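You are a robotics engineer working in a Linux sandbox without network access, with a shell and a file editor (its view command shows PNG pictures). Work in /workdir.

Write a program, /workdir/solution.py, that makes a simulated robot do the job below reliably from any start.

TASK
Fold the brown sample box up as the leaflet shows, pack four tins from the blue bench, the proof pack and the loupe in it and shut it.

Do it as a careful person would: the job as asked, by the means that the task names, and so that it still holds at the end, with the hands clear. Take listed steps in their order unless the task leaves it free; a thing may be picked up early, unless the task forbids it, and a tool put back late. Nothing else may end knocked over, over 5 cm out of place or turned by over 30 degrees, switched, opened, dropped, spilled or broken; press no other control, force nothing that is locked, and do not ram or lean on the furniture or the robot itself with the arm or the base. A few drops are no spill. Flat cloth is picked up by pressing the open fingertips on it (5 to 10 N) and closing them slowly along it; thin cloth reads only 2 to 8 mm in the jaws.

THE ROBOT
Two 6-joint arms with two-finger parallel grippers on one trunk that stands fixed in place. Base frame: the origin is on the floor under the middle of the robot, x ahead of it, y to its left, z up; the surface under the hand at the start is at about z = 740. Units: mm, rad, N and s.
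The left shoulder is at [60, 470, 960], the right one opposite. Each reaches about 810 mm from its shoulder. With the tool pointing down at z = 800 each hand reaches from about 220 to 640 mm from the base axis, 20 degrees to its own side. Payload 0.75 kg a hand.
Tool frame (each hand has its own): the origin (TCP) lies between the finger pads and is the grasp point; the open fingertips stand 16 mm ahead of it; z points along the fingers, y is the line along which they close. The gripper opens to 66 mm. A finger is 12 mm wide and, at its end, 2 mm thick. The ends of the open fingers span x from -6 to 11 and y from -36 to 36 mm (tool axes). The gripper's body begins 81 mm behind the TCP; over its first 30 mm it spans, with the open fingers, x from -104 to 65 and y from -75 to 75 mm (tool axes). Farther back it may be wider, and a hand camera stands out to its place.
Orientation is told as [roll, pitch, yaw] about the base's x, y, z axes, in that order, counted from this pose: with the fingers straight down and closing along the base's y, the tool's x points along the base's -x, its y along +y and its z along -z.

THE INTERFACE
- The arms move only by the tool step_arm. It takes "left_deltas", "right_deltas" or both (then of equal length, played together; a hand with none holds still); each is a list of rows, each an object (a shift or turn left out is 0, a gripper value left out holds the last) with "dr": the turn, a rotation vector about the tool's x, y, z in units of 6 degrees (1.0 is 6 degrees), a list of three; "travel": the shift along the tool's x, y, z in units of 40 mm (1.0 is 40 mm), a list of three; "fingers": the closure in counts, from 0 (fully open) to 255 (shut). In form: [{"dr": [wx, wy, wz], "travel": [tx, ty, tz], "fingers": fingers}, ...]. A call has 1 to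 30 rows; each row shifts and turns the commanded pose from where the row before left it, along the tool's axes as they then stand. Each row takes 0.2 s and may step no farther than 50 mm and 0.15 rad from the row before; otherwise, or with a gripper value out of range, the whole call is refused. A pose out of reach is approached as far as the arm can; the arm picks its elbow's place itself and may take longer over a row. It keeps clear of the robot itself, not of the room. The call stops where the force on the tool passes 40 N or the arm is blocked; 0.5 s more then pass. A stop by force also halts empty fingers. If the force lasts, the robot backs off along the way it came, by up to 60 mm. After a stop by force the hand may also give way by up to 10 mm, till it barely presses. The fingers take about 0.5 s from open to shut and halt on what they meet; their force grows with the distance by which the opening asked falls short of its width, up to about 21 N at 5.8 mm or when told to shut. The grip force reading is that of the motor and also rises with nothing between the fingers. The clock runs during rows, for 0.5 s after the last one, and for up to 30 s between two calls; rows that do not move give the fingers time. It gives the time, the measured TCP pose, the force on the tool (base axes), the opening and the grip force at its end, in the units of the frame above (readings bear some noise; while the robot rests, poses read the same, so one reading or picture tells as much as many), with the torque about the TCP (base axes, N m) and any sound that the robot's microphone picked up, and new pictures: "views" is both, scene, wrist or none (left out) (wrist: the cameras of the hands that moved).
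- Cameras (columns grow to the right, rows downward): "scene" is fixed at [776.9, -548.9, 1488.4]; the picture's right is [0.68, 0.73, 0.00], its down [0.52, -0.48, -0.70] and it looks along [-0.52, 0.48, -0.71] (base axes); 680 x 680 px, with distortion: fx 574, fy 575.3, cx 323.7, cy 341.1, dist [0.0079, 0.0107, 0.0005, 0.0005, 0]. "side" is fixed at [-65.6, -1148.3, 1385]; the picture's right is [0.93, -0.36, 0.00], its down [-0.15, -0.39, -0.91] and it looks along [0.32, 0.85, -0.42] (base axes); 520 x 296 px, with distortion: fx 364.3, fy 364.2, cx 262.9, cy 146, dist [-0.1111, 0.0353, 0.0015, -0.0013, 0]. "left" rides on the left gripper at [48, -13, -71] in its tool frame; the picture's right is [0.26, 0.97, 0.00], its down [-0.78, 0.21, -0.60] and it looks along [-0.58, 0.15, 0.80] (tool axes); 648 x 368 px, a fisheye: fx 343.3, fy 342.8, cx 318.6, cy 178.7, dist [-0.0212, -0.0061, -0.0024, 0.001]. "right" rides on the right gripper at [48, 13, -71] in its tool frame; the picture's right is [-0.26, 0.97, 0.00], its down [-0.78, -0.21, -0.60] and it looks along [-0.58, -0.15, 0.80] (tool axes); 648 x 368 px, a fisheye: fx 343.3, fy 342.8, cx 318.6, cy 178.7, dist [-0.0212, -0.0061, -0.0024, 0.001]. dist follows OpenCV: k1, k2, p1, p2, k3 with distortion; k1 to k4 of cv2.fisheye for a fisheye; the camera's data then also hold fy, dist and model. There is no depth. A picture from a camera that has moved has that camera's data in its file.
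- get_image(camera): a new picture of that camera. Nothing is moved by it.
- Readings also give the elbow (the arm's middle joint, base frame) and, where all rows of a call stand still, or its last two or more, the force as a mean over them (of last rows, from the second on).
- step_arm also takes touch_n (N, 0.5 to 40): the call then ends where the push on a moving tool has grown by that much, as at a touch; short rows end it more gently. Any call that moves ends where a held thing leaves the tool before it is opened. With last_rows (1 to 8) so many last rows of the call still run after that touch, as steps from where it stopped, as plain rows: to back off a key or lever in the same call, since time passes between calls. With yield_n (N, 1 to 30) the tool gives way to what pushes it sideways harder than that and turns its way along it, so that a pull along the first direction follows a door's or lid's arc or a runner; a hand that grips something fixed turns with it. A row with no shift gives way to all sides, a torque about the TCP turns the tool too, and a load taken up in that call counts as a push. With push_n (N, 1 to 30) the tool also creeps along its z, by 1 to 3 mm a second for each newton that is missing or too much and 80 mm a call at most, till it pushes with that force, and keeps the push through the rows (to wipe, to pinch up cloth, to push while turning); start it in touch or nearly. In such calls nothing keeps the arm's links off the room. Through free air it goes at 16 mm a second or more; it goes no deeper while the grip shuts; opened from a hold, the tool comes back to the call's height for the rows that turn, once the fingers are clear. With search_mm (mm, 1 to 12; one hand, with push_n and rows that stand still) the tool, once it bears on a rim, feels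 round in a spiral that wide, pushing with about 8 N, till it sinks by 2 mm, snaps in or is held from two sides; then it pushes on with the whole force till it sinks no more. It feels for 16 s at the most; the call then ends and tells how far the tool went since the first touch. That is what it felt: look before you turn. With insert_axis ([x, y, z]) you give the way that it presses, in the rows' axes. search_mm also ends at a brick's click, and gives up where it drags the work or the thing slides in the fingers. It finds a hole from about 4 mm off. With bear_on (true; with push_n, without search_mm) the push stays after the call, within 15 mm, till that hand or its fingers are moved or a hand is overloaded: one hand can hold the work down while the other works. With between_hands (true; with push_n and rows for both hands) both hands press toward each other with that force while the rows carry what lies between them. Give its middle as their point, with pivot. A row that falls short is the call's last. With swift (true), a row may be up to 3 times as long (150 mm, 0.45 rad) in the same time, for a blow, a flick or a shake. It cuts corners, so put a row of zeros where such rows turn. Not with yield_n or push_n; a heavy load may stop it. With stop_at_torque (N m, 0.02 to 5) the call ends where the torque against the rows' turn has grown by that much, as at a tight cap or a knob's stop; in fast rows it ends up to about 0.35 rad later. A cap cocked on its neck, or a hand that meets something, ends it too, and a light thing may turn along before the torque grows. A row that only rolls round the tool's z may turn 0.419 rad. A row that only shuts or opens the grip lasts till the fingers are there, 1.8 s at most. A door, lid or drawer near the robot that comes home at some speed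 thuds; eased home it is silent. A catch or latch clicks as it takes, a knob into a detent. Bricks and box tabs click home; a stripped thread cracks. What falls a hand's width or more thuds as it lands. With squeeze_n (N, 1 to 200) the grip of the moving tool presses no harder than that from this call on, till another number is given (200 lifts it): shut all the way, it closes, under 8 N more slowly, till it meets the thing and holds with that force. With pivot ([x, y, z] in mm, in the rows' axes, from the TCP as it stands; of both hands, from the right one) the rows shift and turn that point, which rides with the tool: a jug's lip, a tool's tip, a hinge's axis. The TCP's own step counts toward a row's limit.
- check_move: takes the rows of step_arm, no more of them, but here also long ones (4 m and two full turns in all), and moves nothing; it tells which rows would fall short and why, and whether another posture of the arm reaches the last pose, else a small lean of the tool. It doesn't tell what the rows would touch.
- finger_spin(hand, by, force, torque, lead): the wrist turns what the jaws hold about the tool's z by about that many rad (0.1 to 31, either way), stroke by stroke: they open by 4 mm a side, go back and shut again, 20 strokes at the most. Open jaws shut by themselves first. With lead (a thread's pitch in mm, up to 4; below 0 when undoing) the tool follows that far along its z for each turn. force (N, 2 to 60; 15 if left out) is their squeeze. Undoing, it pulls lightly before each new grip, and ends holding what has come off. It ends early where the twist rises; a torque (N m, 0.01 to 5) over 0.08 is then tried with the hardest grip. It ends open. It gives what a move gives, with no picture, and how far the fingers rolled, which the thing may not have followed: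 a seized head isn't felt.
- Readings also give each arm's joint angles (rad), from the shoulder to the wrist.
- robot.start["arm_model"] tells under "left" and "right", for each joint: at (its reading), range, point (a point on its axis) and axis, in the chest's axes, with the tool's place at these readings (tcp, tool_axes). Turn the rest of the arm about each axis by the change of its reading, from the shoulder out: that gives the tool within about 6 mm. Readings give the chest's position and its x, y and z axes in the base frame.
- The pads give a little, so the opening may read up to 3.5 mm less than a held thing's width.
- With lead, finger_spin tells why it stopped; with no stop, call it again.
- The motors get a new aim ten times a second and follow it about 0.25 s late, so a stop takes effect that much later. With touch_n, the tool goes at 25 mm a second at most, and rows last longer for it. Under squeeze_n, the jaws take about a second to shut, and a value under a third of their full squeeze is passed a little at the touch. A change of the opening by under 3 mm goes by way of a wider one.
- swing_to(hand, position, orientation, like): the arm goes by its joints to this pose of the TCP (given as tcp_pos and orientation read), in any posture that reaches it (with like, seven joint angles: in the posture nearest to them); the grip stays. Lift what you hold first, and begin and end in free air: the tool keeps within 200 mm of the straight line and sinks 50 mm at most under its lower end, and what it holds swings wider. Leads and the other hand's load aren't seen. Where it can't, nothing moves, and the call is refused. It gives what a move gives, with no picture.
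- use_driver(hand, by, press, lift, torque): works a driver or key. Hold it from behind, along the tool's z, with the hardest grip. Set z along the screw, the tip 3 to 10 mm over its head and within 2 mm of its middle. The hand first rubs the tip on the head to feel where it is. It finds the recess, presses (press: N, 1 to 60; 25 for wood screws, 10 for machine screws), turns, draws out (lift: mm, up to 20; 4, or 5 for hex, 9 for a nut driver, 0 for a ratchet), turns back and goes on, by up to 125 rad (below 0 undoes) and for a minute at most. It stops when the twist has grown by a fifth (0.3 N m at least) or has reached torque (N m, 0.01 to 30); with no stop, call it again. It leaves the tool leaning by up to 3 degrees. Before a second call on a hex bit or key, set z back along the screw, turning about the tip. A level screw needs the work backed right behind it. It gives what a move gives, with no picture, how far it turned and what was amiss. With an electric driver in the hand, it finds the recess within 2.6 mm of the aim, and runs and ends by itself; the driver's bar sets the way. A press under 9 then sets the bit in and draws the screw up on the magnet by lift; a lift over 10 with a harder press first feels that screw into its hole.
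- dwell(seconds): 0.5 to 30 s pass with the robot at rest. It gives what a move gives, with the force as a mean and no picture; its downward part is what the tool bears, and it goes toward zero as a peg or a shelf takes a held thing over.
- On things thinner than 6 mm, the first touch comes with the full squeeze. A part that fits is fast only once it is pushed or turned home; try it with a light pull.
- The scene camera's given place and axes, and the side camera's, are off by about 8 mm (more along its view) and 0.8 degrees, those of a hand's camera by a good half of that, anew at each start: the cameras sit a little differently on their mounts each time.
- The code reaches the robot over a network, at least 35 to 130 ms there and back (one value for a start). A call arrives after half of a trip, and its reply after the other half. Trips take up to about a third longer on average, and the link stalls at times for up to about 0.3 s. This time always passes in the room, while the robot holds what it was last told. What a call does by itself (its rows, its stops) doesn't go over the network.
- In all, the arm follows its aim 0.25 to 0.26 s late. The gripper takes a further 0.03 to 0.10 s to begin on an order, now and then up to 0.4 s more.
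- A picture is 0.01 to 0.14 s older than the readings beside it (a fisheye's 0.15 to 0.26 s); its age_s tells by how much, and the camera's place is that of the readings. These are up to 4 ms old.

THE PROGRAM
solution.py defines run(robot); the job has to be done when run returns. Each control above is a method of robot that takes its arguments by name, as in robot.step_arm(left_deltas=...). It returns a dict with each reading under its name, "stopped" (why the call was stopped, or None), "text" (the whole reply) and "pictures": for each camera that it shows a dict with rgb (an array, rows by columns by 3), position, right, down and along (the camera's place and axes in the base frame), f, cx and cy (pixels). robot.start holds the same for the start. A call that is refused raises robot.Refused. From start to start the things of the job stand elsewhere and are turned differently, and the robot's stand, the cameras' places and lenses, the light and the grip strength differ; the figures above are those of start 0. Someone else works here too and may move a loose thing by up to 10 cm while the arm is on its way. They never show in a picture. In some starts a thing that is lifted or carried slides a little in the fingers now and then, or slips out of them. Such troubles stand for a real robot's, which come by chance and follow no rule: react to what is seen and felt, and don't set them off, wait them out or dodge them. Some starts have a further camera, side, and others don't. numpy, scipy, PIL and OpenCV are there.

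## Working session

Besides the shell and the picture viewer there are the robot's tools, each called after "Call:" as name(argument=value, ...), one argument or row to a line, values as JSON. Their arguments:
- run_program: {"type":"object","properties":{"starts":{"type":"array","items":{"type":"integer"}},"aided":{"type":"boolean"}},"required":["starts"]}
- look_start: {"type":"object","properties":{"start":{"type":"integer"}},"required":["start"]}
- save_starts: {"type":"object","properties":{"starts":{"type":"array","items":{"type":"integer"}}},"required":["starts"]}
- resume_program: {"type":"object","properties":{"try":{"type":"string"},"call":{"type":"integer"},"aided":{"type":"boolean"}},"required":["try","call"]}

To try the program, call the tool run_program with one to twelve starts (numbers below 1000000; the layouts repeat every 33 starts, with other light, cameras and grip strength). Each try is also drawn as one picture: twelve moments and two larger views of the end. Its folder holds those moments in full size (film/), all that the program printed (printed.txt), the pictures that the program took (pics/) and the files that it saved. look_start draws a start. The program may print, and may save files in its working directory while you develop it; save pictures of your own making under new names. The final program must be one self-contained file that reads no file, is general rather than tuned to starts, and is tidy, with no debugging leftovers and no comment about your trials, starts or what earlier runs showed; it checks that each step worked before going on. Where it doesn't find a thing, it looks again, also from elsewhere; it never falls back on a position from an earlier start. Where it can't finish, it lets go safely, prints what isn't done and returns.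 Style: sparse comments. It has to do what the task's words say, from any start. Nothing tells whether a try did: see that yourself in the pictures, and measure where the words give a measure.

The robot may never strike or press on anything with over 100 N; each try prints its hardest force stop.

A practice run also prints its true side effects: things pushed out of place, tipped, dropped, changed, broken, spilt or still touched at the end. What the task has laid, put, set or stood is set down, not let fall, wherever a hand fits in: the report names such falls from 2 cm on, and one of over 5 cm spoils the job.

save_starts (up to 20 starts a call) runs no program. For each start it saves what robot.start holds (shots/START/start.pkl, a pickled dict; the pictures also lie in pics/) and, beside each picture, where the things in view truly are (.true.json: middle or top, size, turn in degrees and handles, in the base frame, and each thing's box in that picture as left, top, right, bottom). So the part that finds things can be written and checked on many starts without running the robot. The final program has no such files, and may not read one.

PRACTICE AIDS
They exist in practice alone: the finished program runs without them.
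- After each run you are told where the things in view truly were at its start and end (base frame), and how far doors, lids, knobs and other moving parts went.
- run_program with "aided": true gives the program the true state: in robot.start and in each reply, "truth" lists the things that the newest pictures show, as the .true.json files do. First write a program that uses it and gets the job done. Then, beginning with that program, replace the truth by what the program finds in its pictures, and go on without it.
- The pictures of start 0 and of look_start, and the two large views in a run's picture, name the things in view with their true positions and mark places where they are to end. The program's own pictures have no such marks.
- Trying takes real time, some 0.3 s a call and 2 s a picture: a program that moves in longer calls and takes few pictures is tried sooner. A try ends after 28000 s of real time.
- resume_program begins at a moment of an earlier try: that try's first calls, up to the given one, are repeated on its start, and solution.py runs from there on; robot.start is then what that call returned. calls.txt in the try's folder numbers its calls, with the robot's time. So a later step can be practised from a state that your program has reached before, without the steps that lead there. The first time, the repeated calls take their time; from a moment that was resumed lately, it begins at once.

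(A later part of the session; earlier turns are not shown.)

```bash
cd /workdir && cat src/sight.py src/bench.py
```

```text
BENCH, CARD = 740.0, 2.8
SIDE, END, EAR, WALL, LID, WING = 96.3, 81.5, 78.2, 45.0, 153.2, 92.1


def mirrored(half):
    return half + [(-u, v) for u, v in half[::-1]]


def panels():
    """The flat blank: name -> parent, a point of the crease, the way out from it, outline."""
    parts = {
        'base': (None, (0, 0), X, mirrored([(SIDE, -END), (SIDE, END)])),
        'front': ('base', (0, -END), -Y, mirrored([(95, -126.9), (95, -END)])),
        'top': ('front', (0, -126.9), -Y, mirrored([(93.2, -133.5), (93.5, -126.9)])),
        'inner': ('top', (0, -133.5), -Y, mirrored([(37, -174.9), (39.1, -177.8), (69.1, -177.8), (71, -174.8),
                                                   (90.4, -174.8), (93.2, -133.5)])),
        'back': ('base', (0, END), Y, mirrored([(95, END), (95, 126.5)])),
        'lid': ('back', (0, 126.5), Y, mirrored([(WING, 126.5), (WING, 279.4)])),
        'flap': ('lid', (0, 279.7), Y, mirrored([(86.5, 279.4), (74.9, 314.6)]))}
    for s, name in ((1, 'far'), (-1, 'near')):
        def flip(outline):
            return [(s * u, v) for u, v in outline[::s]]
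        parts[name + ' side'] = ('base', (s * SIDE, 0), s * X,
                                 flip([(SIDE, -EAR), (140.6, -EAR), (140.6, EAR), (SIDE, EAR)]))
        parts[name + ' front ear'] = (name + ' side', (0, -EAR), -Y, flip(
            [(98.5, -EAR), (98.5, -135.8), (128.7, -135.6), (138.7, -116.1), (138.6, -EAR)]))
        parts[name + ' back ear'] = (name + ' side', (0, EAR), Y, flip(
            [(138.6, EAR), (138.8, 110), (128.7, 129.8), (98.6, 129.8), (98.6, EAR)]))
        parts[name + ' wing'] = ('lid', (s * WING, 0), s * X, flip(
            [(WING, 131.5), (102.6, 135.4), (114.9, 147.9), (128.2, 171.7), (128.2, 257.1), (WING, 271.3)]))
    return parts


def rim_points(outline, step=4.0):
    """Points along an outline and the way out from each; none counts near a corner."""
    corners = np.c_[np.array(outline, float), np.zeros(len(outline))]
    points, normals = [], []
    for a, b in zip(corners, np.roll(corners, -1, 0)):
        length = np.linalg.norm(b - a)
        for t in np.linspace(0, 1, int(length / step) + 1, endpoint=False):
            points.append(a + (b - a) * t)
            normals.append(np.cross(unit(b - a), Z) * (t > 0))
    return np.array(points), np.array(normals)


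PANELS = panels()
NAMES = list(PANELS)
RIMS = [rim_points(PANELS[name][3]) for name in NAMES]
RIM_POINT, RIM_OUT = (np.concatenate(column) for column in zip(*RIMS))
RIM_PANEL = np.concatenate([np.full(len(rim[0]), i) for i, rim in enumerate(RIMS)])
CARRIED_BY = np.eye(len(NAMES))
for child in NAMES[1:]:
    CARRIED_BY[NAMES.index(child)] += CARRIED_BY[NAMES.index(PANELS[child][0])]


FINGER_SEEN = np.array([[7.3, 33.5, 15.5], [2.5, 39, 0]])
FINGER_HULL = np.array([(x, y, z) for z, xs, ys in ((17, (-7, 9), (-1, 4)), (-6, (-15, 16), (0, 14)),
                                                    (-29, (-22, 22), (2, 24)), (-54, (-30, 27), (4, 27)),
                                                    (-70, (-30, 28), (0, 43))) for x in xs for y in ys], float)


class Box:
    """Where the box lies (x, y, yaw) and how far each crease is folded."""

    def __init__(self, place):
        self.folds = Unknown(np.full(len(NAMES), 1e-4))
        self.lay(place)

    def lay(self, place):
        self.place = Unknown([30, 30, 0.15], place)

    def point(self, at):
        centre, turn = self.frame
        return centre + np.asarray(at, float) @ turn.T

    def pose(self, point, R, tip=TIP):
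        R = self.frame[1] @ R
        return self.point(point) - R @ tip, R

    @property
    def frame(self):
        return np.r_[self.place.value[:2], BENCH], rot(Z * self.place.value[2])

    def __getitem__(self, name):
        return np.degrees(self.folds.value[NAMES.index(name)])

    def expect(self, name, degrees, spread):
        i = NAMES.index(name)
        self.folds.value[i] = self.folds.expected[i] = np.radians(degrees)
        self.folds.spread[i] = np.radians(spread)

    def shape(self):
        """Rim points with their outward and face normals, and each crease's point and axis."""
        centre, turn = self.frame
        frames, creases = {None: (centre + Z * CARD / 2, turn)}, []
        for (name, (parent, at, out, _)), angle in zip(PANELS.items(), self.folds.value):
            (p, R), at, axis = frames[parent], np.r_[at, 0.0], np.cross(out, Z)
            folded = R @ rot(axis * angle)
            frames[name] = (p + R @ at - folded @ at, folded)
            creases.append((p + R @ at, R @ axis))
        p, R = (np.array([frames[name][k] for name in NAMES])[RIM_PANEL] for k in (0, 1))
        return (p + np.einsum('nij,nj->ni', R, RIM_POINT), np.einsum('nij,nj->ni', R, RIM_OUT), R[:, :, 2],
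                np.array(creases))


class Camera:
    def __init__(self, joints=None):
        self.joints = joints
        self.mount = Unknown([4, 4, 6] + [0.005] * 3 if joints else [12] * 3 + [0.02] * 3)
        self.card = np.array([0.45, 0.035, 190])


class View:
    """A picture, and where its camera truly stood."""

    def __init__(self, camera, picture, arm=None):
        self.camera, self.picture = camera, picture
        self.rgb = cv2.GaussianBlur(np.asarray(picture['rgb'], np.float32), (0, 0), 0.7)
        self.given = (np.array(picture['position'], float),
                      Rot.from_matrix(np.c_[picture['right'], picture['down'], picture['along']]).as_matrix())
        self.hand = arm and (arm.name, arm.q + FLEX * gravity(arm.name, arm.q), arm.seen, chain(arm.name, arm.q)[0])
        self.slack = Unknown([0.5] * 3 + [0.002] * 3 if arm else [0.2] * 3 + [0.0004] * 3)
        self.opening = arm and arm.opening
        self.edges = self.tips = None
        self.place()
        self.colours()

    def place(self):
        p, R = self.given
        if self.hand:
            name, q, seen, modelled = self.hand
            tcp, axes, points, joints = chain(name, q + self.camera.joints.value)
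            turn = axes @ seen[1].T
            self.tool = tcp + seen[0] - modelled, axes
            p, R = self.tool[0] + turn @ (p - seen[0]), turn @ R
            self.by_joints = np.r_[np.cross(joints, p - points).T, joints.T]
        self.by_mount = np.kron(np.eye(2), R)
        shift = self.by_mount @ self.camera.mount.value + self.slack.value
        self.eye, self.axes = p + shift[:3], rot(shift[3:]) @ R

    def project(self, points):
        x, y, z = np.moveaxis((points - self.eye) @ self.axes, -1, 0)
        lens = self.picture
        k = lens.get('dist', np.zeros(5))
        if lens.get('model') == 'fisheye':
            r = np.hypot(x, y) + 1e-9
            t = np.arctan2(r, z)
            scale = t * np.polyval([k[3], k[2], k[1], k[0], 1], np.minimum(t * t, 1.7)) / r
            a, b = x * scale, y * scale
        else:
            x, y = np.clip(np.array([x, y]) / np.maximum(z, 1), -3, 3)
            r2 = np.minimum(x * x + y * y, 1.2)
            scale = np.polyval([k[4], k[1], k[0], 1], r2)
            a = x * scale + 2 * k[2] * x * y + k[3] * (r2 + 2 * x * x)
            b = y * scale + 2 * k[3] * x * y + k[2] * (r2 + 2 * y * y)
        return np.stack([lens['f'] * a + lens['cx'], lens.get('fy', lens['f']) * b + lens['cy']], -1)

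    def tones(self):
        log = np.log(self.rgb + 4)
        return np.dstack([log[..., 0] - log[..., 2], log @ np.float32([-0.5, 1, -0.5]), self.rgb.max(-1)])

    def card_tones(self, box=None):
        if box:
            tones = self.tones()[cv2.erode(self.silhouette(box), np.ones((7, 7))) * self.unhidden() > 0]
        else:
            tones = sample(self.tones() * self.unhidden()[..., None], self.project(grid(300, 560, -200, 300, 4, BENCH)))
        return tones[(tones[..., 0] > 0.16) & (tones[..., 0] < 0.9) & (tones[..., 2] > 80)]

    def colours(self):
        """Balance white on the card, and tell card (+1) from open background (-1) and from dark parts or glare (0)."""
        warm, green, bright = np.moveaxis(self.tones(), -1, 0)
        card = self.camera.card
        warm, green = warm - card[0], green - card[1]
        cast, tint = card[0] - 0.4, card[1] - 0.03
        self.balanced = self.rgb * np.exp([-cast / 2, -tint, cast / 2]).astype(np.float32)
        is_card = (warm > -0.17 - 0.12 * (bright > 250)) & (warm < 0.3) & (np.abs(green) < 0.09) & (bright > 35)
        is_open = (warm < -0.3) & (self.rgb[..., 0] < 243) & ((bright > 0.6 * card[2]) | (warm < -0.53) & (bright > 50))
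        self.kind = (is_card.astype(np.float32) - is_open) * self.unhidden()

    def unhidden(self):
        clear = np.pad(np.ones(np.subtract(self.rgb.shape[:2], 6), np.float32), 3)
        for s in (-1, 1) if self.hand else ():
            finger = self.project(self.tool[0] + ((FINGER_HULL + Y * self.opening / 2) * [1, s, 1]) @ self.tool[1].T)
            cv2.fillConvexPoly(clear, cv2.convexHull(finger.astype(np.int32)), 0)
        return clear

    def silhouette(self, box):
        points, _, faces, _ = box.shape()
        mask = np.zeros(self.kind.shape, np.uint8)
        for side in (-1, 0, 1):
            pixels = np.round(self.project(points + faces * side * CARD / 2) * 8).astype(np.int32)
            for i in range(len(NAMES)):
                cv2.fillPoly(mask, [pixels[RIM_PANEL == i]], 1, shift=3)
        return mask

    def find_edges(self, box, reach):
        """Seek the card's edge across the outline that the box should show, so many pixels either way."""
        points, outs, faces, _ = box.shape()
        pixels = self.project(points)
        along = unit(self.project(points + np.cross(faces, outs)) - pixels)
        across = along[:, ::-1] * [1, -1]
        across *= np.sign(np.sum(across * (self.project(points + outs) - pixels), 1))[:, None]
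        side = np.sign(np.sum(across * (self.project(points + faces) - pixels), 1)) * CARD / 2
        side[points[:, 2] + faces[:, 2] * side < BENCH + 0.5] = 0
        pixels = self.project(points + faces * side[:, None])
        beyond = pixels[:, None] + across[:, None] * np.array([2.5, 4.5])[:, None]
        index = np.flatnonzero(outs.any(1) & (sample(self.silhouette(box), beyond).max(1) == 0))
        steps = np.arange(-reach - 3, reach + 3.1, 0.5)
        lines = pixels[index, None] + across[index, None] * steps[:, None]
        kind, warm = sample(self.kind, lines), sample(self.balanced[..., 0] - self.balanced[..., 2], lines)
        drop = warm[:, 5:-7] - warm[:, 7:-5]
        score = drop * (kind[:, :-12] > 0.7) * (kind[:, 12:] < -0.7) / (1 + (steps[6:-6] / reach) ** 2)
        best, rows = np.clip(score.argmax(1), 1, drop.shape[1] - 2), np.arange(len(index))
        before, peak, after = (drop[rows, best + d] for d in (-1, 0, 1))
        found = steps[6:-6][best] + 0.25 * np.clip((after - before) / np.maximum(2 * peak - before - after, 1e-3), -1, 1)
        good = score[rows, best] > 4
        index = index[good]
        self.edges = box, index, side[index, None], pixels[index] + across[index] * found[good, None], across[index], reach

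    def term(self, calibrate):
        box, index, side, hits, across, reach = self.edges
        points, _, faces, creases = box.shape()
        points = points[index] + faces[index] * side
        pixels = self.project(points)
        self.misses = np.sum((hits - pixels) * across, 1)
        weight = 0.4 / np.sqrt(1 + (self.misses / max(0.6, reach / 6)) ** 2) / max(1, reach / 6)
        slope = np.stack([np.sum((self.project(points + 0.1 * e) - pixels) * across, 1) for e in (X, Y, Z)], 1)
        slope *= 10 * weight[:, None]
        by_eye = -np.c_[slope, np.cross(points - self.eye, slope)]
        swing = np.cross(creases[:, 1], points[:, None] - creases[:, 0])
        slopes = {self.slack: by_eye, box.place: np.c_[slope[:, :2], np.cross(points - box.frame[0], slope)[:, 2]],
                  box.folds: np.sum(swing * slope[:, None], 2) * CARRIED_BY[RIM_PANEL[index]]}
        if calibrate:
            slopes[self.camera.mount] = by_eye @ self.by_mount
            if self.hand:
                slopes[self.camera.joints] = by_eye @ self.by_joints
        return self.misses * weight, slopes

    def find_fingers(self, others):
        """The open fingers are what stays dark in all pictures of this camera."""
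        usual = np.percentile([view.rgb.max(-1) for view in others], 70, 0)
        row, col = np.indices(usual.shape)
        self.tips = []
        for s in (-1, 1):
            tip, inner = self.project(self.tool[0] + (FINGER_SEEN * [1, s, 1]) @ self.tool[1].T)
            near = np.hypot(col - tip[0], row - tip[1]) < 30
            dark = np.argwhere(near & (usual <= np.percentile(usual[near], [3, 70]).mean()))[:, ::-1]
            self.tips.append(dark[np.argsort(dark @ (tip - inner))[-5:]].mean(0))

    def tip_term(self):
        points = self.tool[0] + (FINGER_SEEN[0] * [[1, -1, 1], [1, 1, 1]]) @ self.tool[1].T
        pixels = self.project(points)
        misses = (self.tips - pixels).ravel()
        weight = 0.8 / np.sqrt(1 + (misses / 4) ** 4)
        slope = np.stack([self.project(points + 0.1 * e) - pixels for e in (X, Y, Z)], -1) * 10
        by_eye = -np.dstack([slope, np.cross(points[:, None] - self.eye, slope)]).reshape(4, 6)
        return misses * weight, {self.camera.mount: by_eye @ self.by_mount * weight[:, None]}

    def agreement(self, box):
        """How much of the box's silhouette shows card, less what shows open background."""
        return np.sum(self.kind * self.silhouette(box))

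    def discord(self, box):
        """Pixels in and just round the box's silhouette that speak against it, and for it."""
        inside = self.silhouette(box)
        around = cv2.dilate(inside, np.ones((13, 13))) - cv2.dilate(inside, np.ones((5, 5)))
        within = cv2.erode(inside, np.ones((5, 5))) - cv2.erode(inside, np.ones((13, 13)))
        votes = np.r_[self.kind[within > 0], -self.kind[around > 0]]
        return np.array([np.sum(votes < 0), np.sum(votes > 0)])


def grid(x0, x1, y0, y1, cell, z):
    x, y = np.meshgrid(np.arange(x0, x1, cell), np.arange(y0, y1, cell))
    return np.dstack([x, y, np.full(x.shape, z)])


def sample(image, pixels):
    if not pixels.size:
        return np.zeros(pixels.shape[:2], np.float32)
    return cv2.remap(image, pixels.astype(np.float32), None, cv2.INTER_LINEAR)


def adjust(views, calibrate=False):
    for _ in range(2):
        solve([view.term(calibrate) for view in views] + [view.tip_term() for view in views if view.tips])
        for view in views:
            view.place()


def match(box, views, reaches, earlier=None):
    """Fit the box to new views; with a list of earlier ones, calibrate the cameras and arms on them all."""
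    for reach in reaches:
        for view in views:
            view.find_edges(box, reach if view.hand else max(3, reach / 2))
        adjust(views + (earlier or []), earlier is not None)


def align(view, seen, box):
    """Shift a view so that the blank, as seen in it, falls on the box."""
    centre, turn = box.frame[0], Z * (box.place.value[2] - seen[2])
    view.slack.value = np.r_[centre + rot(turn) @ (view.eye - np.r_[seen[:2], BENCH]) - view.eye, turn]
    view.place()


def search(box, views, turns, within=1000.0, cell=5.0):
    """Lay the box where its shadow best covers the card that the views show; gives the share covered."""
    plane, half = grid(-200, 1050, -750, 750, cell, BENCH + CARD), int(400 / cell)
    seen = [sample(view.kind, view.project(plane)) for view in views]
    best = -1, box.place.value.copy()
    allowed = np.linalg.norm(plane[half:-half, half:-half, :2] - best[1][:2], axis=-1) < within
    for yaw in best[1][2] + np.radians(turns):
        box.place.value[2], scores, total = yaw, 0, 1
        points = box.shape()[0]
        for view, kind in zip(views, seen):
            shadow = view.eye + (points - view.eye) * (BENCH + CARD - view.eye[2]) / (points[:, 2:] - view.eye[2])
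            corners = np.round(((shadow[:, :2] - box.place.value[:2]) / cell + half) * 8).astype(np.int32)
            mask = np.zeros((2 * half + 1,) * 2, np.float32)
            for i in range(len(NAMES)):
                cv2.fillPoly(mask, [corners[RIM_PANEL == i]], 1, shift=3)
            scores, total = scores + cv2.matchTemplate(kind, mask, cv2.TM_CCORR), total + mask.sum()
        _, score, _, (col, row) = cv2.minMaxLoc(np.where(allowed, scores / total, -1))
        if score > best[0]:
            best = score, np.r_[plane[row + half, col + half, :2], yaw]
    box.lay(best[1])
    return best[0]


def seek(box, views, name, likely, low, high):
    """Take the angle of a crease that suits the views best, or the likely one where they cannot tell."""
    angles, scores = np.r_[likely, np.arange(low, high + 1, 8)], []
    for angle in angles:
        box.expect(name, angle, 6)
        scores.append(sum(view.agreement(box) for view in views) - 1.5 * abs(angle - likely))
    box.expect(name, angles[np.argmax(scores)], 6)


def misfit(box, views):
    against, in_favour = sum(view.discord(box) for view in views)
    return (against + 50) / (against + in_favour + 50)


def blank_in(view, about):
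    box = Box(about.place.value)
    return search(box, [view], np.arange(-12, 13, 2), 70), box


def has_moved(before, after, about):
    share, box = blank_in(after, about)
    match(box, [after], (20, 12, 6, 4))
    last = box.place.value.copy()
    before.slack = after.slack
    before.place()
    match(box, [before], (20, 12, 6, 4))
    shifted = (np.abs(box.place.value - last) > [5, 5, 0.03]).any()
    return share > 0.3 and (shifted or misfit(box, [before]) > misfit(box, [after]) + 0.15)


def balance(own, box=None):
    tones = np.concatenate([view.card_tones(box) for view in own])
    require(len(tones), 'the flat blank is not in sight')
    own[0].camera.card = np.median(tones[tones[:, 2] <= max(245, np.percentile(tones[:, 2], 5))], 0)
    for view in own:
        view.colours()


def calibrate(views):
    """Fit the flat blank, the cameras' mounts and the arms' joint errors to all views together."""
    box, done = Box([420, -40, 0]), []
    cameras = {view.camera: [other for other in views if other.camera is view.camera] for view in views}
    for own in cameras.values():
        balance(own)
    search(box, views, np.arange(-90, 91, 6), cell=10.0)
    for own in cameras.values():
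        balance(own, box)
        own.sort(key=lambda view: -np.sum(sample(view.unhidden(), view.project(box.shape()[0][None]))))
        fits = {view: blank_in(view, box) for view in own[:5]}
        own[:5] = sorted(fits, key=lambda view: -fits[view][0])
        align(own[0], fits[own[0]][1].place.value, box)
    for rank in itertools.zip_longest(*cameras.values()):
        for view in filter(None, rank):
            view.place()
            match(box, [view], (30, 20, 12, 6, 4) if len(done) < 14 else (16, 8, 4), done)
            done.append(view)
    for camera, own in cameras.items():
        balance(own, box)
        if camera.joints:
            own[0].find_fingers(own)
    match(box, views, (6, 4, 3), [])
    return box


CELL, LEVEL = 2.0, 5.0
MAP = grid(100, 860, -640, 680, CELL, BENCH)
NODES = MAP[::4, ::4]
STAND_EDGE, STAND_HEIGHT = 185.0, 98.0
GRIP, GRIP_HEIGHT = np.array([2.5, 0.0, 11.0]), 11.0
OVER_WALL = 54
LIFTS = (12, 28, OVER_WALL, 85, 115, 150, 190)


def cells(points):
    col, row = np.moveaxis(np.rint((points[..., :2] - MAP[0, 0, :2]) / CELL).astype(int), -1, 0)
    return np.clip(row, 0, MAP.shape[0] - 1), np.clip(col, 0, MAP.shape[1] - 1)


def distance_to(mask):
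    return np.minimum(cv2.distanceTransform(np.uint8(~mask), cv2.DIST_L2, 5), 250) * CELL


def card_height(box):
    points, height = box.shape()[0], np.zeros(MAP.shape[:2])
    for i in range(len(NAMES)):
        rim = points[RIM_PANEL == i]
        face = rim + (rim.mean(0) - rim) * np.linspace(0, 1, 70)[:, None, None]
        np.maximum.at(height, cells(face), face[..., 2] - BENCH + CARD / 2)
    return ndimage.grey_closing(height, 4)


def hand_points(opening):
    """Points on the fingers, the gripper's body and its cameras, in the tool's axes."""
    points = [(2.5 - 0.06 * up + x * (6 + 0.32 * up), s * (opening / 2 + y * min(2 + 0.445 * up, 25)), 16 - up)
              for up in (0, 6, 12, 20, 30, 40, 52, 70) for x in (-1, 0, 1) for y in (0, 1) for s in (-1, 1)]
    points += [(x, y, z) for x in (-30, 28) for y in np.linspace(-75, 75, 7) for z in (-69, -111)]
    points += [(x, y, z) for x, z in ((40, -71), (65, -71), (65, -94), (-55, -89), (-110, -89), (-110, -134))
               for y in (-35, 0, 35)]
    return np.array(points)


def holding(xy, lift, R):
    return np.r_[xy, BENCH + GRIP_HEIGHT + lift] - R @ GRIP, R


def bulk(R, opening, thing=None):
    """Points of the hand and of the thing in it, from the middle of the thing's underside."""
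    points = (hand_points(opening) - GRIP) @ R.T + Z * GRIP_HEIGHT
    if thing is None:
        return points
    ring = np.exp(2j * np.pi * np.arange(24) / 24) * RADIUS[thing.kind]
    length, jaws = unit(np.cross(Z, R[:, 1])), R[:, 1]
    rim = np.outer(np.clip(ring.real, -27.5, 27.5), length) + np.outer(np.clip(ring.imag, -21.5, 21.5), jaws)
    return np.r_[points, rim]


class Bench:
    """Where the bench top is, and how high things stand on it that are no part of the job."""

    def __init__(self, edges):
        x, y = MAP[0, :, 0], MAP[:, 0, 1]
        across = ndimage.maximum_filter1d(-edges.real, 3, 0)
        lines = np.percentile(across[:, (x > 310) & (x < 680)], 30, 1) * (y < -200)
        end = np.flatnonzero(lines >= 0.7 * lines.max())[-1] - 1
        corner = np.convolve(across[end], np.repeat([1, -1], 15), 'same') / 30
        lines = np.percentile(ndimage.maximum_filter1d(edges.real, 3, 1)[end:], [40, 55, 70], 0).mean(0)
        self.edge = x[np.argmax((lines + corner * (lines > 0.3)) * (x > STAND_EDGE) * (x < 380))] - CELL
        self.inland = distance_to((MAP[..., 0] < self.edge) | (MAP[..., 1] < min(y[end], -200)))
        self.plain = cv2.GaussianBlur(np.abs(edges), (0, 0), 1) < 0.35
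        self.height = np.zeros(self.plain.shape)

    def find_fixtures(self, box, things):
        ours = distance_to(card_height(box) > 0) < 10
        for thing in things:
            ours |= thing.covers(MAP, 22)
        patches = ndimage.label(self.plain & ~ours & (self.inland > 10))[0]
        shore = np.bincount(patches[ndimage.binary_dilation(ours, iterations=2)], minlength=patches.max() + 1)
        bare = (patches > 0) & (shore[patches] > 20)
        taken = ndimage.binary_opening(~bare & ~ours & (self.inland > 10), iterations=4)
        taken |= np.maximum.accumulate(taken & (MAP[..., 0] > self.edge + 310), 1)
        taken = (distance_to(distance_to(taken) > 45) > 44) & ~ours
        self.height = np.where(taken, np.maximum(26, 1.75 * distance_to(~taken)), 0)
        self.height[MAP[..., 0] <= STAND_EDGE] = STAND_HEIGHT


class Room:
    """The free room at each height over the bench, between all that stands on it."""

    def __init__(self, bench, box, things):
        height = np.maximum(bench.height, card_height(box) if box else 0)
        for thing in things:
            height = np.maximum(height, thing.covers(MAP) * (THING_HEIGHT + CARD))
        self.inland = bench.inland
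        self.gaps = np.array([distance_to(height > max(z, 4.5)) for z in np.arange(0, 300, LEVEL)])

    def around(self, points):
        level = np.clip((points[..., 2] - BENCH - 2) // LEVEL, 0, len(self.gaps) - 1).astype(int)
        return self.gaps[(level, *cells(points))].min(-1)

    def fits(self, points, gap, among):
        fits = np.zeros_like(among)
        fits[among] = self.around(NODES[among][:, None] + points) >= gap
        return fits

    def route(self, hand, thing, R, ends, least=0):
        """A low way, as (xy, lift), for a held thing to the nearest of the nodes marked in 'ends'."""
        points = bulk(R, WIDTH[thing.kind], thing)
        wrists = NODES + Z * (GRIP_HEIGHT + OVER_WALL) - R @ (GRIP + Z * PALM)
        usable = np.linalg.norm(wrists - shoulder(hand), axis=-1) < 600
        lift = np.full(usable.shape, LIFTS[-1])
        for height in LIFTS[:-1]:
            lift[self.fits(points + Z * height, 12, usable & (lift > height))] = height
        lift = np.maximum(lift, least)
        toll = 1 + (ndimage.maximum_filter(lift, 3) / 30) ** 3 + 400 * (self.inland[cells(NODES)] < 24) + 1e5 * ~usable
        index, links = np.arange(toll.size).reshape(toll.shape), []
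        for a, b, length in ((index[1:], index[:-1], 1), (index[:, 1:], index[:, :-1], 1),
                             (index[1:, 1:], index[:-1, :-1], 1.42), (index[1:, :-1], index[:-1, 1:], 1.42)):
            links.append((length * (toll.flat[a.ravel()] + toll.flat[b.ravel()]), a.ravel(), b.ravel()))
        cost, a, b = map(np.concatenate, zip(*links))
        nodes = NODES.reshape(-1, 3)[:, :2]
        start = (np.linalg.norm(nodes - thing.xy, axis=1) + 1e3 * ~usable.ravel()).argmin()
        total, before = dijkstra(sparse.csr_matrix((cost, (a, b)), (toll.size,) * 2), False, start, True)
        way = [np.where(ends.ravel(), total, np.inf).argmin()]
        if not ends.any() or total[way[0]] > 1e5:
            return None
        while way[0] != start:
            way.insert(0, before[way[0]])
        places = ndimage.uniform_filter1d(nodes[way], 3, 0, mode='nearest')
        lifts = ndimage.grey_closing(ndimage.maximum_filter1d(lift.flat[way], 5), 9)
        return [(thing.xy, lifts[0]), *zip(places[2:-1:2], lifts[2:-1:2]), (nodes[way[-1]], lifts[-1])]
```

```bash
cd /workdir && cat src/kin.py src/arms.py src/things.py src/dev.py; cat mk.py; cat ed.py
```

```text
import copy
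import itertools
import re
from functools import partial

import cv2
import numpy as np
from scipy import ndimage, sparse
from scipy.sparse.csgraph import dijkstra
from scipy.spatial.transform import Rotation as Rot

HANDS = ('left', 'right')
SIGN = {'left': -1.0, 'right': 1.0}
DOWN = np.diag([-1.0, 1.0, -1.0])
X, Y, Z = np.eye(3)
UPPER, BEND, FORE, PALM = 305.9, 0.1965, 300.0, 199.8
Q_LOW = np.array([-3.05, -1.81, 0.33, -3.05, -1.83, -3.05])
Q_HIGH = np.array([3.05, 1.22, 3.10, 3.05, 2.19, 3.05])
FLEX = np.array([0, 0.3, 2, 7, 9, 5]) / 1000


def unit(v):
    v = np.asarray(v, float)
    return v / (np.linalg.norm(v, axis=-1, keepdims=True) + 1e-12)


def rot(vec):
    return cv2.Rodrigues(np.asarray(vec, float))[0]


def rotvec(m):
    return Rot.from_matrix(m).as_rotvec()


def wrap(a):
    return (a + np.pi) % (2 * np.pi) - np.pi


def shoulder(hand):
    return np.array([60.0, -470.0 * SIGN[hand], 960.0])


def chain(hand, q):
    """TCP position and axes, and each joint's point and axis."""
    s = SIGN[hand]
    o = shoulder(hand)
    a = rot(Z * s * q[0])
    elbow = o + a @ rot(Y * (q[1] + BEND)) @ Z * UPPER
    b = a @ rot(Y * (q[1] + q[2]))
    wrist = elbow + b @ Z * FORE
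    c = b @ rot(Z * s * q[3])
    d = c @ rot(Y * q[4])
    points = np.array([o, o, elbow, wrist, wrist, wrist])
    axes = np.array([Z * s, a @ Y, a @ Y, b @ Z * s, c @ Y, d @ Z * s])
    return wrist + d @ Z * PALM, d @ rot(Z * s * q[5]), points, axes


def inverse(hand, p, R, near=None):
    """Joint angles for a TCP pose, or None where it is out of reach."""
    s = SIGN[hand]
    w = p - R[:, 2] * PALM - shoulder(hand)
    r, dist = np.hypot(w[0], w[1]), np.linalg.norm(w)
    c = (dist ** 2 - UPPER ** 2 - FORE ** 2) / (2 * UPPER * FORE)
    if abs(c) >= 1:
        return None
    turn, knee = np.arctan2(w[1], w[0]), np.arccos(c)
    lean = np.arctan2(r, w[2]) - np.arctan2(FORE * np.sin(knee), UPPER + FORE * c)
    m = (rot(Z * turn) @ rot(Y * (lean + knee))).T @ R
    roll, spin = np.arctan2(m[1, 2], m[0, 2]), np.arctan2(m[2, 1], -m[2, 0])
    q = np.array([s * turn, lean - BEND, knee + BEND, s * roll, np.arccos(np.clip(m[2, 2], -1, 1)), s * spin])
    if near is not None:
        flipped = np.r_[q[:3], wrap(q[3] + np.pi), -q[4], wrap(q[5] + np.pi)]
        if np.abs(flipped - near).sum() < np.abs(q - near).sum():
            return flipped
    return q


def gravity(hand, q):
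    """Rough torque of the arm's own weight about each joint, N m."""
    p, R, points, axes = chain(hand, q)
    o, elbow, wrist = points[0], points[2], points[3]
    masses = ((1, 0.8, o + 0.68 * (elbow - o)), (2, 0.75, elbow + 0.63 * (wrist - elbow)),
              (5, 0.95, p + R @ [-8.0, 0.0, -110.0]))
    torque = np.zeros(6)
    for joint, kg, at in masses:
        torque[:joint + 1] += np.sum(np.cross(at - points, -Z * kg * 0.00981) * axes, 1)[:joint + 1]
    return torque


class Unknown:
    def __init__(self, spread, value=0.0):
        self.spread = np.array(spread, float)
        self.value = np.zeros(len(spread)) + value
        self.expected = self.value.copy()


def solve(terms):
    """One Gauss-Newton step over terms of (what is missing, {unknown: slopes})."""
    unknowns = list({u: None for _, slopes in terms for u in slopes})
    ends = np.cumsum([0] + [len(u.value) for u in unknowns])
    where = {u: np.arange(a, b) for u, a, b in zip(unknowns, ends, ends[1:])}
    weight = np.concatenate([u.spread for u in unknowns]) ** -2
    normal, pull = np.diag(weight), weight * np.concatenate([u.expected - u.value for u in unknowns])
    for missing, slopes in terms:
        index, J = np.concatenate([where[u] for u in slopes]), np.hstack(list(slopes.values()))
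        normal[np.ix_(index, index)] += J.T @ J
        pull[index] += J.T @ missing
    covariance = np.linalg.inv(normal)
    for u in unknowns:
        u.value += covariance[where[u]] @ pull
        u.doubt = np.sqrt(np.diag(covariance)[where[u]])


STIFFNESS = np.array([43.0, 230, 230, 78, 45, 10])
SAG = np.array([0, 2.0, 2.5, 6, 10, 0]) / 1000
LAG = np.array([2.4, 3.4, 6.2, 3.7, 2.7, 2.5]) / 1000
LAG_BY_LOAD = np.array([0, 1.35, 0, 0, 0, 0]) / 1000
TIP = np.array([2.5, 0.0, 16.0])
OPEN = 66.0


class Trouble(Exception):
    pass


def require(condition, complaint):
    if not condition:
        raise Trouble(complaint)


def pointing(ahead, tilt=0.0, out=Y, lean=0.0):
    """Fingers down, the camera facing 'ahead' and the fingers tilted that way, the hand leaning over to 'out'."""
    ahead = unit(ahead)
    return (rot(np.cross(Z, unit(out)) * np.radians(lean)) @ rot(np.cross(ahead, Z) * np.radians(tilt))
            @ np.c_[-ahead, np.cross(Z, ahead), -Z])


def axes_of(fingers, jaws):
    fingers = unit(fingers)
    jaws = unit(jaws - fingers * (jaws @ fingers))
    return np.c_[np.cross(jaws, fingers), jaws, fingers]


def blend(a, b, t):
    return a[0] + (b[0] - a[0]) * t, a[1] @ rot(rotvec(a[1].T @ b[1]) * t)


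def strides(a, b, step, turn):
    return max(np.linalg.norm(b[0] - a[0]) / step, np.linalg.norm(rotvec(a[1].T @ b[1])) / turn)


def line(a, b, step=25.0, turn=0.11):
    count = int(strides(a, b, step, turn)) + 1
    return [blend(a, b, (i + 1) / count) for i in range(count)]


def reachable(hand, pose):
    q = inverse(hand, *pose)
    return q is not None and (q > Q_LOW + [0, 0, 0.26, 0.6, 2.1, 0.1]).all() and (q < Q_HIGH - 0.1).all()


class Arm:
    """One arm: 'aim' is what its motors were told, 'goal' the true pose that is meant, 'want' the push to exert."""

    def __init__(self, name, reply):
        self.name = name
        self.joints = Unknown([0.02, 0.008, 0.008, 0.025, 0.03, 0.03])
        self.read(reply)
        self.asked = self.opening
        self.halted()
        self.rest()

    def halted(self):
        q = inverse(self.name, *self.seen, near=self.q)
        q = self.q if q is None else q
        self.aim = chain(self.name, q - SAG * gravity(self.name, q))[:2]
        self.push, self.stale = np.zeros(3), True

    def read(self, reply):
        self.seen = (np.array(reply[self.name + '_tcp_pos']),
                     Rot.from_euler('xyz', reply[self.name + '_orientation']).as_matrix() @ DOWN)
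        self.q = np.delete(reply[self.name + '_joint angles'], 2)
        self.opening = reply[self.name + '_opening']

    def rest(self):
        self.goal, self.q_goal = self.pose, self.q + self.joints.value
        self.lead, self.trim, self.push, self.want = np.zeros(6), np.zeros(3), np.zeros(3), np.zeros(3)

    @property
    def pose(self):
        p, R = chain(self.name, self.q + self.joints.value + FLEX * gravity(self.name, self.q))[:2]
        return p + self.seen[0] - chain(self.name, self.q)[0], R

    def angles(self, pose, near=None):
        q = inverse(self.name, pose[0] + self.trim, pose[1], near)
        require(q is not None and (q > Q_LOW).all() and (q < Q_HIGH).all(), f'the {self.name} arm cannot reach there')
        return q

    def row(self, pose, opening=None):
        """The row that brings the soft joints to this pose, in spite of sag and friction."""
        change = self.want - self.push
        self.push = self.push + change * min(1, 3 / (np.linalg.norm(change) + 1e-9))
        q = self.angles(pose, self.q_goal)
        load = gravity(self.name, q)
        self.lead = np.clip(self.lead + (q - self.q_goal) / 0.002, -1, 1)
        points, axes = chain(self.name, q)[2:]
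        torque = np.cross(axes, pose[0] + pose[1] @ TIP - points) @ self.push / 1000
        told = (q - self.joints.value - (SAG + FLEX) * load + torque / STIFFNESS
                + self.lead * (LAG + LAG_BY_LOAD * np.abs(load)))
        aim = chain(self.name, np.clip(told, Q_LOW, Q_HIGH))[:2]
        p, R = blend(self.aim, aim, 1 / max(1, strides(self.aim, aim, 49, 0.148)))
        row = {'travel': (self.aim[1].T @ (p - self.aim[0]) / 40).tolist(),
               'dr': (rotvec(self.aim[1].T @ R) / np.radians(6)).tolist()}
        if opening is not None and abs(opening - self.asked) > 3.2:
            self.asked = opening
            row['fingers'] = float(np.clip(255 * (1 - opening / OPEN), 0, 255))
        self.aim, self.goal, self.q_goal, self.stale = (p, R), pose, q, False
        return row


class Rig:
    def __init__(self, robot):
        self.robot = robot
        self.arms = {hand: Arm(hand, robot.start) for hand in HANDS}
        self.reply, self.heard = robot.start, ''

    def take(self, reply):
        self.reply = reply
        self.heard += str(reply.get('heard') or '')
        for arm in self.arms.values():
            arm.read(reply)

    def wait(self, seconds):
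        if seconds:
            self.take(self.robot.dwell(seconds=seconds))

    def send(self, paths, openings, **call):
        before = [dict(vars(arm)) for arm in self.arms.values()]
        try:
            for hand, arm in self.arms.items():
                if hand in paths:
                    call[hand + '_deltas'] = [arm.row(*each) for each in zip(paths[hand], openings)]
                elif arm.stale or not np.allclose(arm.push, arm.want):
                    call[hand + '_deltas'] = [arm.row(arm.goal) for _ in openings]
            self.take(self.robot.step_arm(**call))
        except (Trouble, self.robot.Refused) as refusal:
            for arm, state in zip(self.arms.values(), before):
                vars(arm).update(state)
            raise Trouble(str(refusal))
        stop = self.reply['stopped'] or ' '.join(key for key in self.reply if 'out of reach' in key)
        if stop:
            for arm in self.arms.values():
                arm.halted()
        return stop

    def follow(self, paths, opening=None, hold=0, carrying=False, **options):
        """Play one pose a row for each hand named."""
        count = max(len(path) for path in paths.values()) + hold
        paths = {hand: path + [path[-1] if path else self.arms[hand].goal] * count for hand, path in paths.items()}
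        openings = opening + opening[-1:] * hold if isinstance(opening, list) else [opening] * count
        first = 0
        while first < count:
            last = min(count, first + 30)
            stop = self.send({hand: path[first:last] for hand, path in paths.items()}, openings[first:last],
                             **(options if last == count else {}))
            require(not stop or 'left the tool' in stop and not carrying, stop)
            for hand in HANDS if stop else ():
                self.anchor(hand)
            played = re.search(r'row (\d+)', stop)
            first = min(first + int(played[1]), count - 1) if played else last

    def move(self, hand, *poses, step=25.0, **options):
        path = [self.arms[hand].goal]
        for pose in poses:
            path += line(path[-1], pose, step)
        self.follow({hand: path[1:]}, **options)

    def together(self, *pairs, step=6.0, **options):
        paths = {hand: [self.arms[hand].goal] for hand in HANDS}
        for pair in pairs:
            legs = [(paths[hand][-1], pose) for hand, pose in zip(HANDS, pair)]
            count = max(len(line(*leg, step)) for leg in legs)
            for hand, leg in zip(HANDS, legs):
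                paths[hand] += [blend(*leg, (i + 1) / count) for i in range(count)]
        self.follow({hand: path[1:] for hand, path in paths.items()}, **options)

    def fly(self, poses, **options):
        """Go through free air, all joints turning evenly."""
        paths = {}
        for hand, pose in poses.items():
            arm = self.arms[hand]
            arm.trim = np.zeros(3)
            ends = arm.q_goal, arm.angles(pose)
            rough = [chain(hand, q)[:2] for q in np.linspace(*ends, 9)]
            count = int(8 * max(strides(a, b, 32, 0.135) for a, b in zip(rough, rough[1:]))) + 2
            paths[hand] = [chain(hand, q)[:2] for q in np.linspace(*ends, count)[1:]]
        self.follow(paths, **options)

    def anchor(self, hand):
        """Tell the robot the aim outright, since a row that fell short leaves it unknown."""
        p, R = self.arms[hand].aim
        try:
            self.take(self.robot.swing_to(hand=hand, position=p.tolist(),
                                          orientation=Rot.from_matrix(R @ DOWN).as_euler('xyz').tolist()))
        except self.robot.Refused:
            self.arms[hand].halted()

    def settle(self, hand):
        arm = self.arms[hand]
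        for _ in range(3):
            miss = arm.goal[0] - arm.pose[0]
            if np.linalg.norm(miss) < 1.2:
                return
            arm.trim = np.clip(arm.trim + 0.8 * miss, -8, 8)
            self.move(hand, hold=1)

    def press(self, **forces):
        for hand, force in forces.items():
            self.arms[hand].want = np.zeros(3) + force
        change = max(np.linalg.norm(arm.want - arm.push) for arm in self.arms.values())
        if change > 0.01:
            self.follow({hand: [] for hand in forces}, hold=1 + int(change / 3))


THING_HEIGHT = 19.0
WIDTH = {'tin': 43.0, 'loupe': 40.0, 'proof pack': 40.0}
RADIUS = {'tin': 21.5, 'loupe': 20.0, 'proof pack': 34.0}
WANTED = {'tin': 4, 'loupe': 1, 'proof pack': 1}


class Thing:
    def __init__(self, kind, xy, yaw=0.0, score=1.0):
        self.kind, self.xy, self.yaw, self.score = kind, np.array(xy, float), yaw, score

    def covers(self, plane, margin=0.0):
        along, across = np.moveaxis(np.abs((plane[..., :2] - self.xy) @ rot(Z * self.yaw)[:2, :2]), -1, 0)
        if self.kind == 'proof pack':
            return (along < 27.5 + margin) & (across < 20 + margin)
        return np.hypot(along, across) < RADIUS[self.kind] + margin


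def coverage(view, plane):
    """Where a view shows each spot of a level plane, and how well."""
    pixels, distance = view.project(plane), np.linalg.norm(plane - view.eye, axis=-1)
    seen = cv2.erode(sample(view.unhidden(), pixels), np.ones((5, 5))) > 0.99
    return pixels, seen * ((view.eye[2] - BENCH) / distance) ** 4 * (300 / distance) ** 2


def overlay(views, plane):
    """The views laid on a level plane: mean colour and edge directions (angle doubled)."""
    colour, edges, total = 0, 0, 1e-9
    for view in views:
        pixels, weight = coverage(view, plane)
        rgb = sample(cv2.GaussianBlur(view.balanced, (0, 0), 140 / (view.eye[2] - BENCH)), pixels)
        weight = weight * (1.02 - cv2.blur(np.float32(sample(view.rgb, pixels).min(-1) > 235), (25, 25))) ** 2
        log = np.log(cv2.GaussianBlur(rgb, (0, 0), 0.6) + 25)
        slope = (cv2.Sobel(log, -1, 1, 0) + 1j * cv2.Sobel(log, -1, 0, 1)) / 8
        edges = edges + weight * np.sum(slope ** 2, -1) / (np.sum(np.abs(slope) ** 2, -1) + 0.035 ** 2)
        colour, total = colour + weight[..., None] * rgb, total + weight
    return colour / total[..., None], edges / total


def stencil(kind, yaw, cell):
    """The edges that the top of such a thing shows, as a filter for edge directions."""
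    if kind == 'proof pack':
        t = np.linspace(-1, 1, 40)
        lines = [(s * 27.5 + 19j * t, 1, 1.0) for s in (-1, 1)] + [(26 * t + s * 20j, -1, 1.3) for s in (-1, 1)]
        lines += [(s * 17.7 + 17j * t, 1, 0.5) for s in (-1, 1)]
    else:
        ring = np.exp(2j * np.pi * np.arange(120) / 120)
        lines = [(r * ring, ring ** 2, w) for r, w in zip((16, 21.3) if kind == 'tin' else (13.3, 18.6), (2, 1))]
    half, turn = int(38 / cell), np.exp(1j * yaw)
    y, x = np.mgrid[-half:half + 1, -half:half + 1]
    kernel = total = 0
    for points, direction, weight in lines:
        blots = weight * np.exp(-np.abs((x + 1j * y)[..., None] - points * turn / cell) ** 2 / 0.5)
        kernel, total = kernel + np.sum(blots * direction * turn ** 2, -1), total + blots.sum()
    return kernel / total


def find_things(views, bounds, cell=1.5, floor=0.0):
    plane = grid(*bounds, cell, BENCH + floor + THING_HEIGHT - 0.5)
    colour, edges = overlay(views, plane)
    red, green, blue = np.moveaxis(colour / (colour.mean(-1, keepdims=True) + 10), -1, 0)
    found = []
    for kind in WANTED:
        yaws = np.radians(np.arange(0, 180, 3)) if kind == 'proof pack' else np.zeros(1)
        kernels = [stencil(kind, yaw, cell) for yaw in yaws]
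        scores = np.array([cv2.filter2D(np.float32(edges.real), -1, k.real) + cv2.filter2D(np.float32(edges.imag), -1, k.imag)
                           for k in kernels])
        best = scores.max(0)
        for row, col in np.argwhere((best > 0.36) & (best == ndimage.maximum_filter(best, int(25 / cell)))):
            thing = Thing(kind, plane[row, col, :2], yaws[scores[:, row, col].argmax()], best[row, col])
            top = thing.covers(plane, -1)
            pink, grass = (np.minimum(red, blue) - green)[top], (green - np.maximum(red, blue))[top]
            if (np.percentile(grass, 75) > 0.04) == (kind == 'loupe') and (kind != 'proof pack' or np.percentile(pink, 98) > 0.02):
                found.append(thing)
    things = []
    for thing in sorted(found, key=lambda t: -t.score):
        if all(np.linalg.norm(thing.xy - other.xy) > 35 for other in things):
            things.append(thing)
    return things


import pickle,base64,zlib,traceback,sys,time
np.set_printoptions(suppress=True,linewidth=200)
DIG=[0];LOG=[];CALL=[0];SPY=[None]
def log(*a): LOG.append(' '.join(map(str,a)))
def f1(v): return '('+','.join('%.1f'%x for x in v)+')'
def f0(v): return '('+','.join('%.0f'%x for x in v)+')'
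TN={'back wall':'back','lid':'lid','lid flap':'flap','inner wall':'inner','front wall':'front','wall top':'top','left lid wing':'nw','right lid wing':'fw','left side':'ns','right side':'fs','left back ear':'nbe','right back ear':'fbe','left front ear':'nfe','right front ear':'ffe'}
def short(n): return n if ' ' not in n else ''.join(w[0] for w in n.split())
def truthline(reply):
    T=reply.get('truth') or []
    o=' '.join(sorted({'%s=%.*f'%(TN.get(t['name'][17:],t['name']),DIG[0],t['now']) for t in T if abs(t.get('now',0))>1.9}))
    b=['box %d %d %d y%d t%d'%(*t['centre'],t['yaw'],t['tilt']) for t in T if t['name']=='brown sample box'][:1]
    return ' '.join(b+[o])
def run(robot):
    mock=type(robot).__name__=='Mock'
    g=Folder(robot);states={};first=0
    if STATE:
        class U(pickle.Unpickler):
            def persistent_load(s,n): return globals()[n]
        first,CALL[0],d=U(__import__('io').BytesIO(zlib.decompress(base64.b64decode(STATE)))).load();vars(g).update(d);g.rig.arms=g.arms;g.fixtures=Room(g.bench,None,[])
        for a in g.arms.values(): a.read(robot.start)
    take=g.rig.take
    def take2(reply):
        take(reply);CALL[0]+=1
        JREC.append((CALL[0],reply['time_s'],bool(reply['stopped']),[(a.q,a.aim,a.lead,a.push,a.trim,a.q_goal,a.seen,reply[h+'_ft_force']) for h,a in g.arms.items()]))
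        fr=[f for f in traceback.extract_stack() if hasattr(Folder,f.name) and f.name not in('insist','__init__')]
        s='%d %.0fs %s'%(CALL[0],reply['time_s'],'>'.join('%s:%d'%(f.name,f.lineno-getattr(Folder,f.name).__code__.co_firstlineno) for f in fr[-2:]))
        for h,a in g.arms.items():
            key=(tuple(a.goal[0].round(1)),a.asked,tuple(a.want))
            if g.box and getattr(a,'last',None)!=key:
                c,B=g.box.frame;t=lambda P:B.T@(P[0]+P[1]@TIP-c)
                s+=' %s%s e%s F%s w%.1f'%(h[0].upper(),f0(t(a.goal)),f1(t(a.pose)-t(a.goal)),f0(reply[h+'_ft_force']),a.opening)
            elif np.linalg.norm(reply[h+'_ft_force'])>30: s+=' %s!F%s'%(h[0].upper(),f0(reply[h+'_ft_force']))
            a.last=key
        if reply.get('heard'): s+=' HEARD '+str(reply['heard'])
        if reply['stopped']: s+=' STOP '+reply['stopped'][:70]
        for k in reply:
            if 'out of reach' in k: s+=' SHORT '+k+str(reply[k])[:200]
        if SPY[0] and reply.get('pictures'): s+=' | '+truthline(reply)
        log(s)
    g.rig.take=take2
    send=g.rig.send
    g.rig.send=lambda p,o,**k:send(p,o,**({'views':SPY[0]} if SPY[0] and not mock else {})|k)
    loc=g.locate
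    def locate(*a,**k):
        V=loc(*a,**k)
        log('  LOC',f1(g.box.place.value*[1,1,57.3]),' '.join(sorted('%s=%.0f'%(short(n),g.box[n]) for n in NAMES if abs(g.box[n])>1.9)),'mis %.3f'%misfit(g.box,V),[len(v.misses) for v in V])
        log('  TRU',truthline(g.rig.reply))
        REC.append((CALL[0],a,k,dump(g.box),{n:({q:w for q,w in p.items() if q!='rgb'}) for n,p in g.rig.reply['pictures'].items()},{q:w for q,w in g.rig.reply.items() if q not in('pictures','text')}))
        return V
    def dump(o):
        class P(pickle.Pickler):
            def persistent_id(s,x): return x.__name__ if isinstance(x,type) and x.__name__ in('Box','Unknown','Arm','Camera','Bench','Thing','Room') else None
        b=__import__('io').BytesIO();P(b,2).dump(o);return zlib.compress(b.getvalue())
    REC=[];JREC=[]
    if mock: robot.attach(g,globals())
    else: g.locate=locate
    steps=list(g.steps())
    try:
        for i,st in list(enumerate(steps))[first:LAST]:
            states[i]=mock or (CALL[0],dump((i,CALL[0],{k:v for k,v in vars(g).items() if k not in('rig','fixtures') and not callable(v)})))
            log('STEP',i,st[0],'call',CALL[0]);SPY[0]='scene' if i in SPIED else None
            def step():
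                try: st[1]()
                except Trouble as e: log('  TROUBLE',e);raise
            ok=g.insist(st[0],step,st[2])
            if i<2 or st[2] is None:
                log('  THINGS',' '.join(t.kind[0]+f0(t.xy)+'%.2f'%t.score for t in g.things),'PACKED',' '.join(t.kind[0]+f0(t.xy)+'%.2f'%t.score for t in g.packed))
            if i==0 and ok: log('  CAL',*[f1(np.degrees(a.joints.value)) for a in g.arms.values()],'edge',g.bench.edge,'box',f1(g.box.place.value*[1,1,57.3]),truthline(g.rig.reply))
            if not ok: print('FAILED',i,st[0]);break
        else: print('END OK %.0f s'%g.rig.reply['time_s'])
    except Exception as e:
        print('EXC',repr(e)[:200]);log(traceback.format_exc())
        if mock: raise
    if not mock:
        open('log.txt','w').write('\n'.join(LOG)+'\n');pickle.dump(states,open('states.pkl','wb'));pickle.dump(REC,open('rec.pkl','wb'));pickle.dump(JREC,open('jrec.pkl','wb'))
# mk.py final | mk.py [last=N] [tries=N] [run=047_start33 step=K]
import sys,pickle,base64
o=dict(a.split('=') for a in sys.argv[1:] if '=' in a)
s=''.join(open(f'src/{f}.py').read() for f in('kin','arms','sight','things','bench','job'))
if 'final' not in sys.argv:
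    st=None
    if 'run' in o:
        call,b=pickle.load(open(f"runs/{o['run']}/states.pkl",'rb'))[int(o['step'])];st=base64.b64encode(b);print('resume at call',call)
    s+=open('src/dev.py').read()+f"STATE={st!r}\nLAST={o.get('last',99)}\nSPIED=[{o.get('spy','')}]\n"+(f"TRIES={o['tries']}\n" if 'tries' in o else '')
    if 'add' in o: s+=open(o['add']).read()
open('solution.py','w').write(s)
import os
class F:
    def __init__(s,n): s.n=n if '.' in n else f'src/{n}.py';s.n=os.path.join('/workdir',s.n);s.s=open(s.n).read()
    def rep(s,a,b,n=1):
        assert s.s.count(a)==n,(s.s.count(a),a);s.s=s.s.replace(a,b);open(s.n,'w').write(s.s);return s
    def cut(s,a,b,new):
        i=s.s.index(a);j=s.s.index(b,i);s.s=s.s[:i]+new+s.s[j:];open(s.n,'w').write(s.s);return s
```

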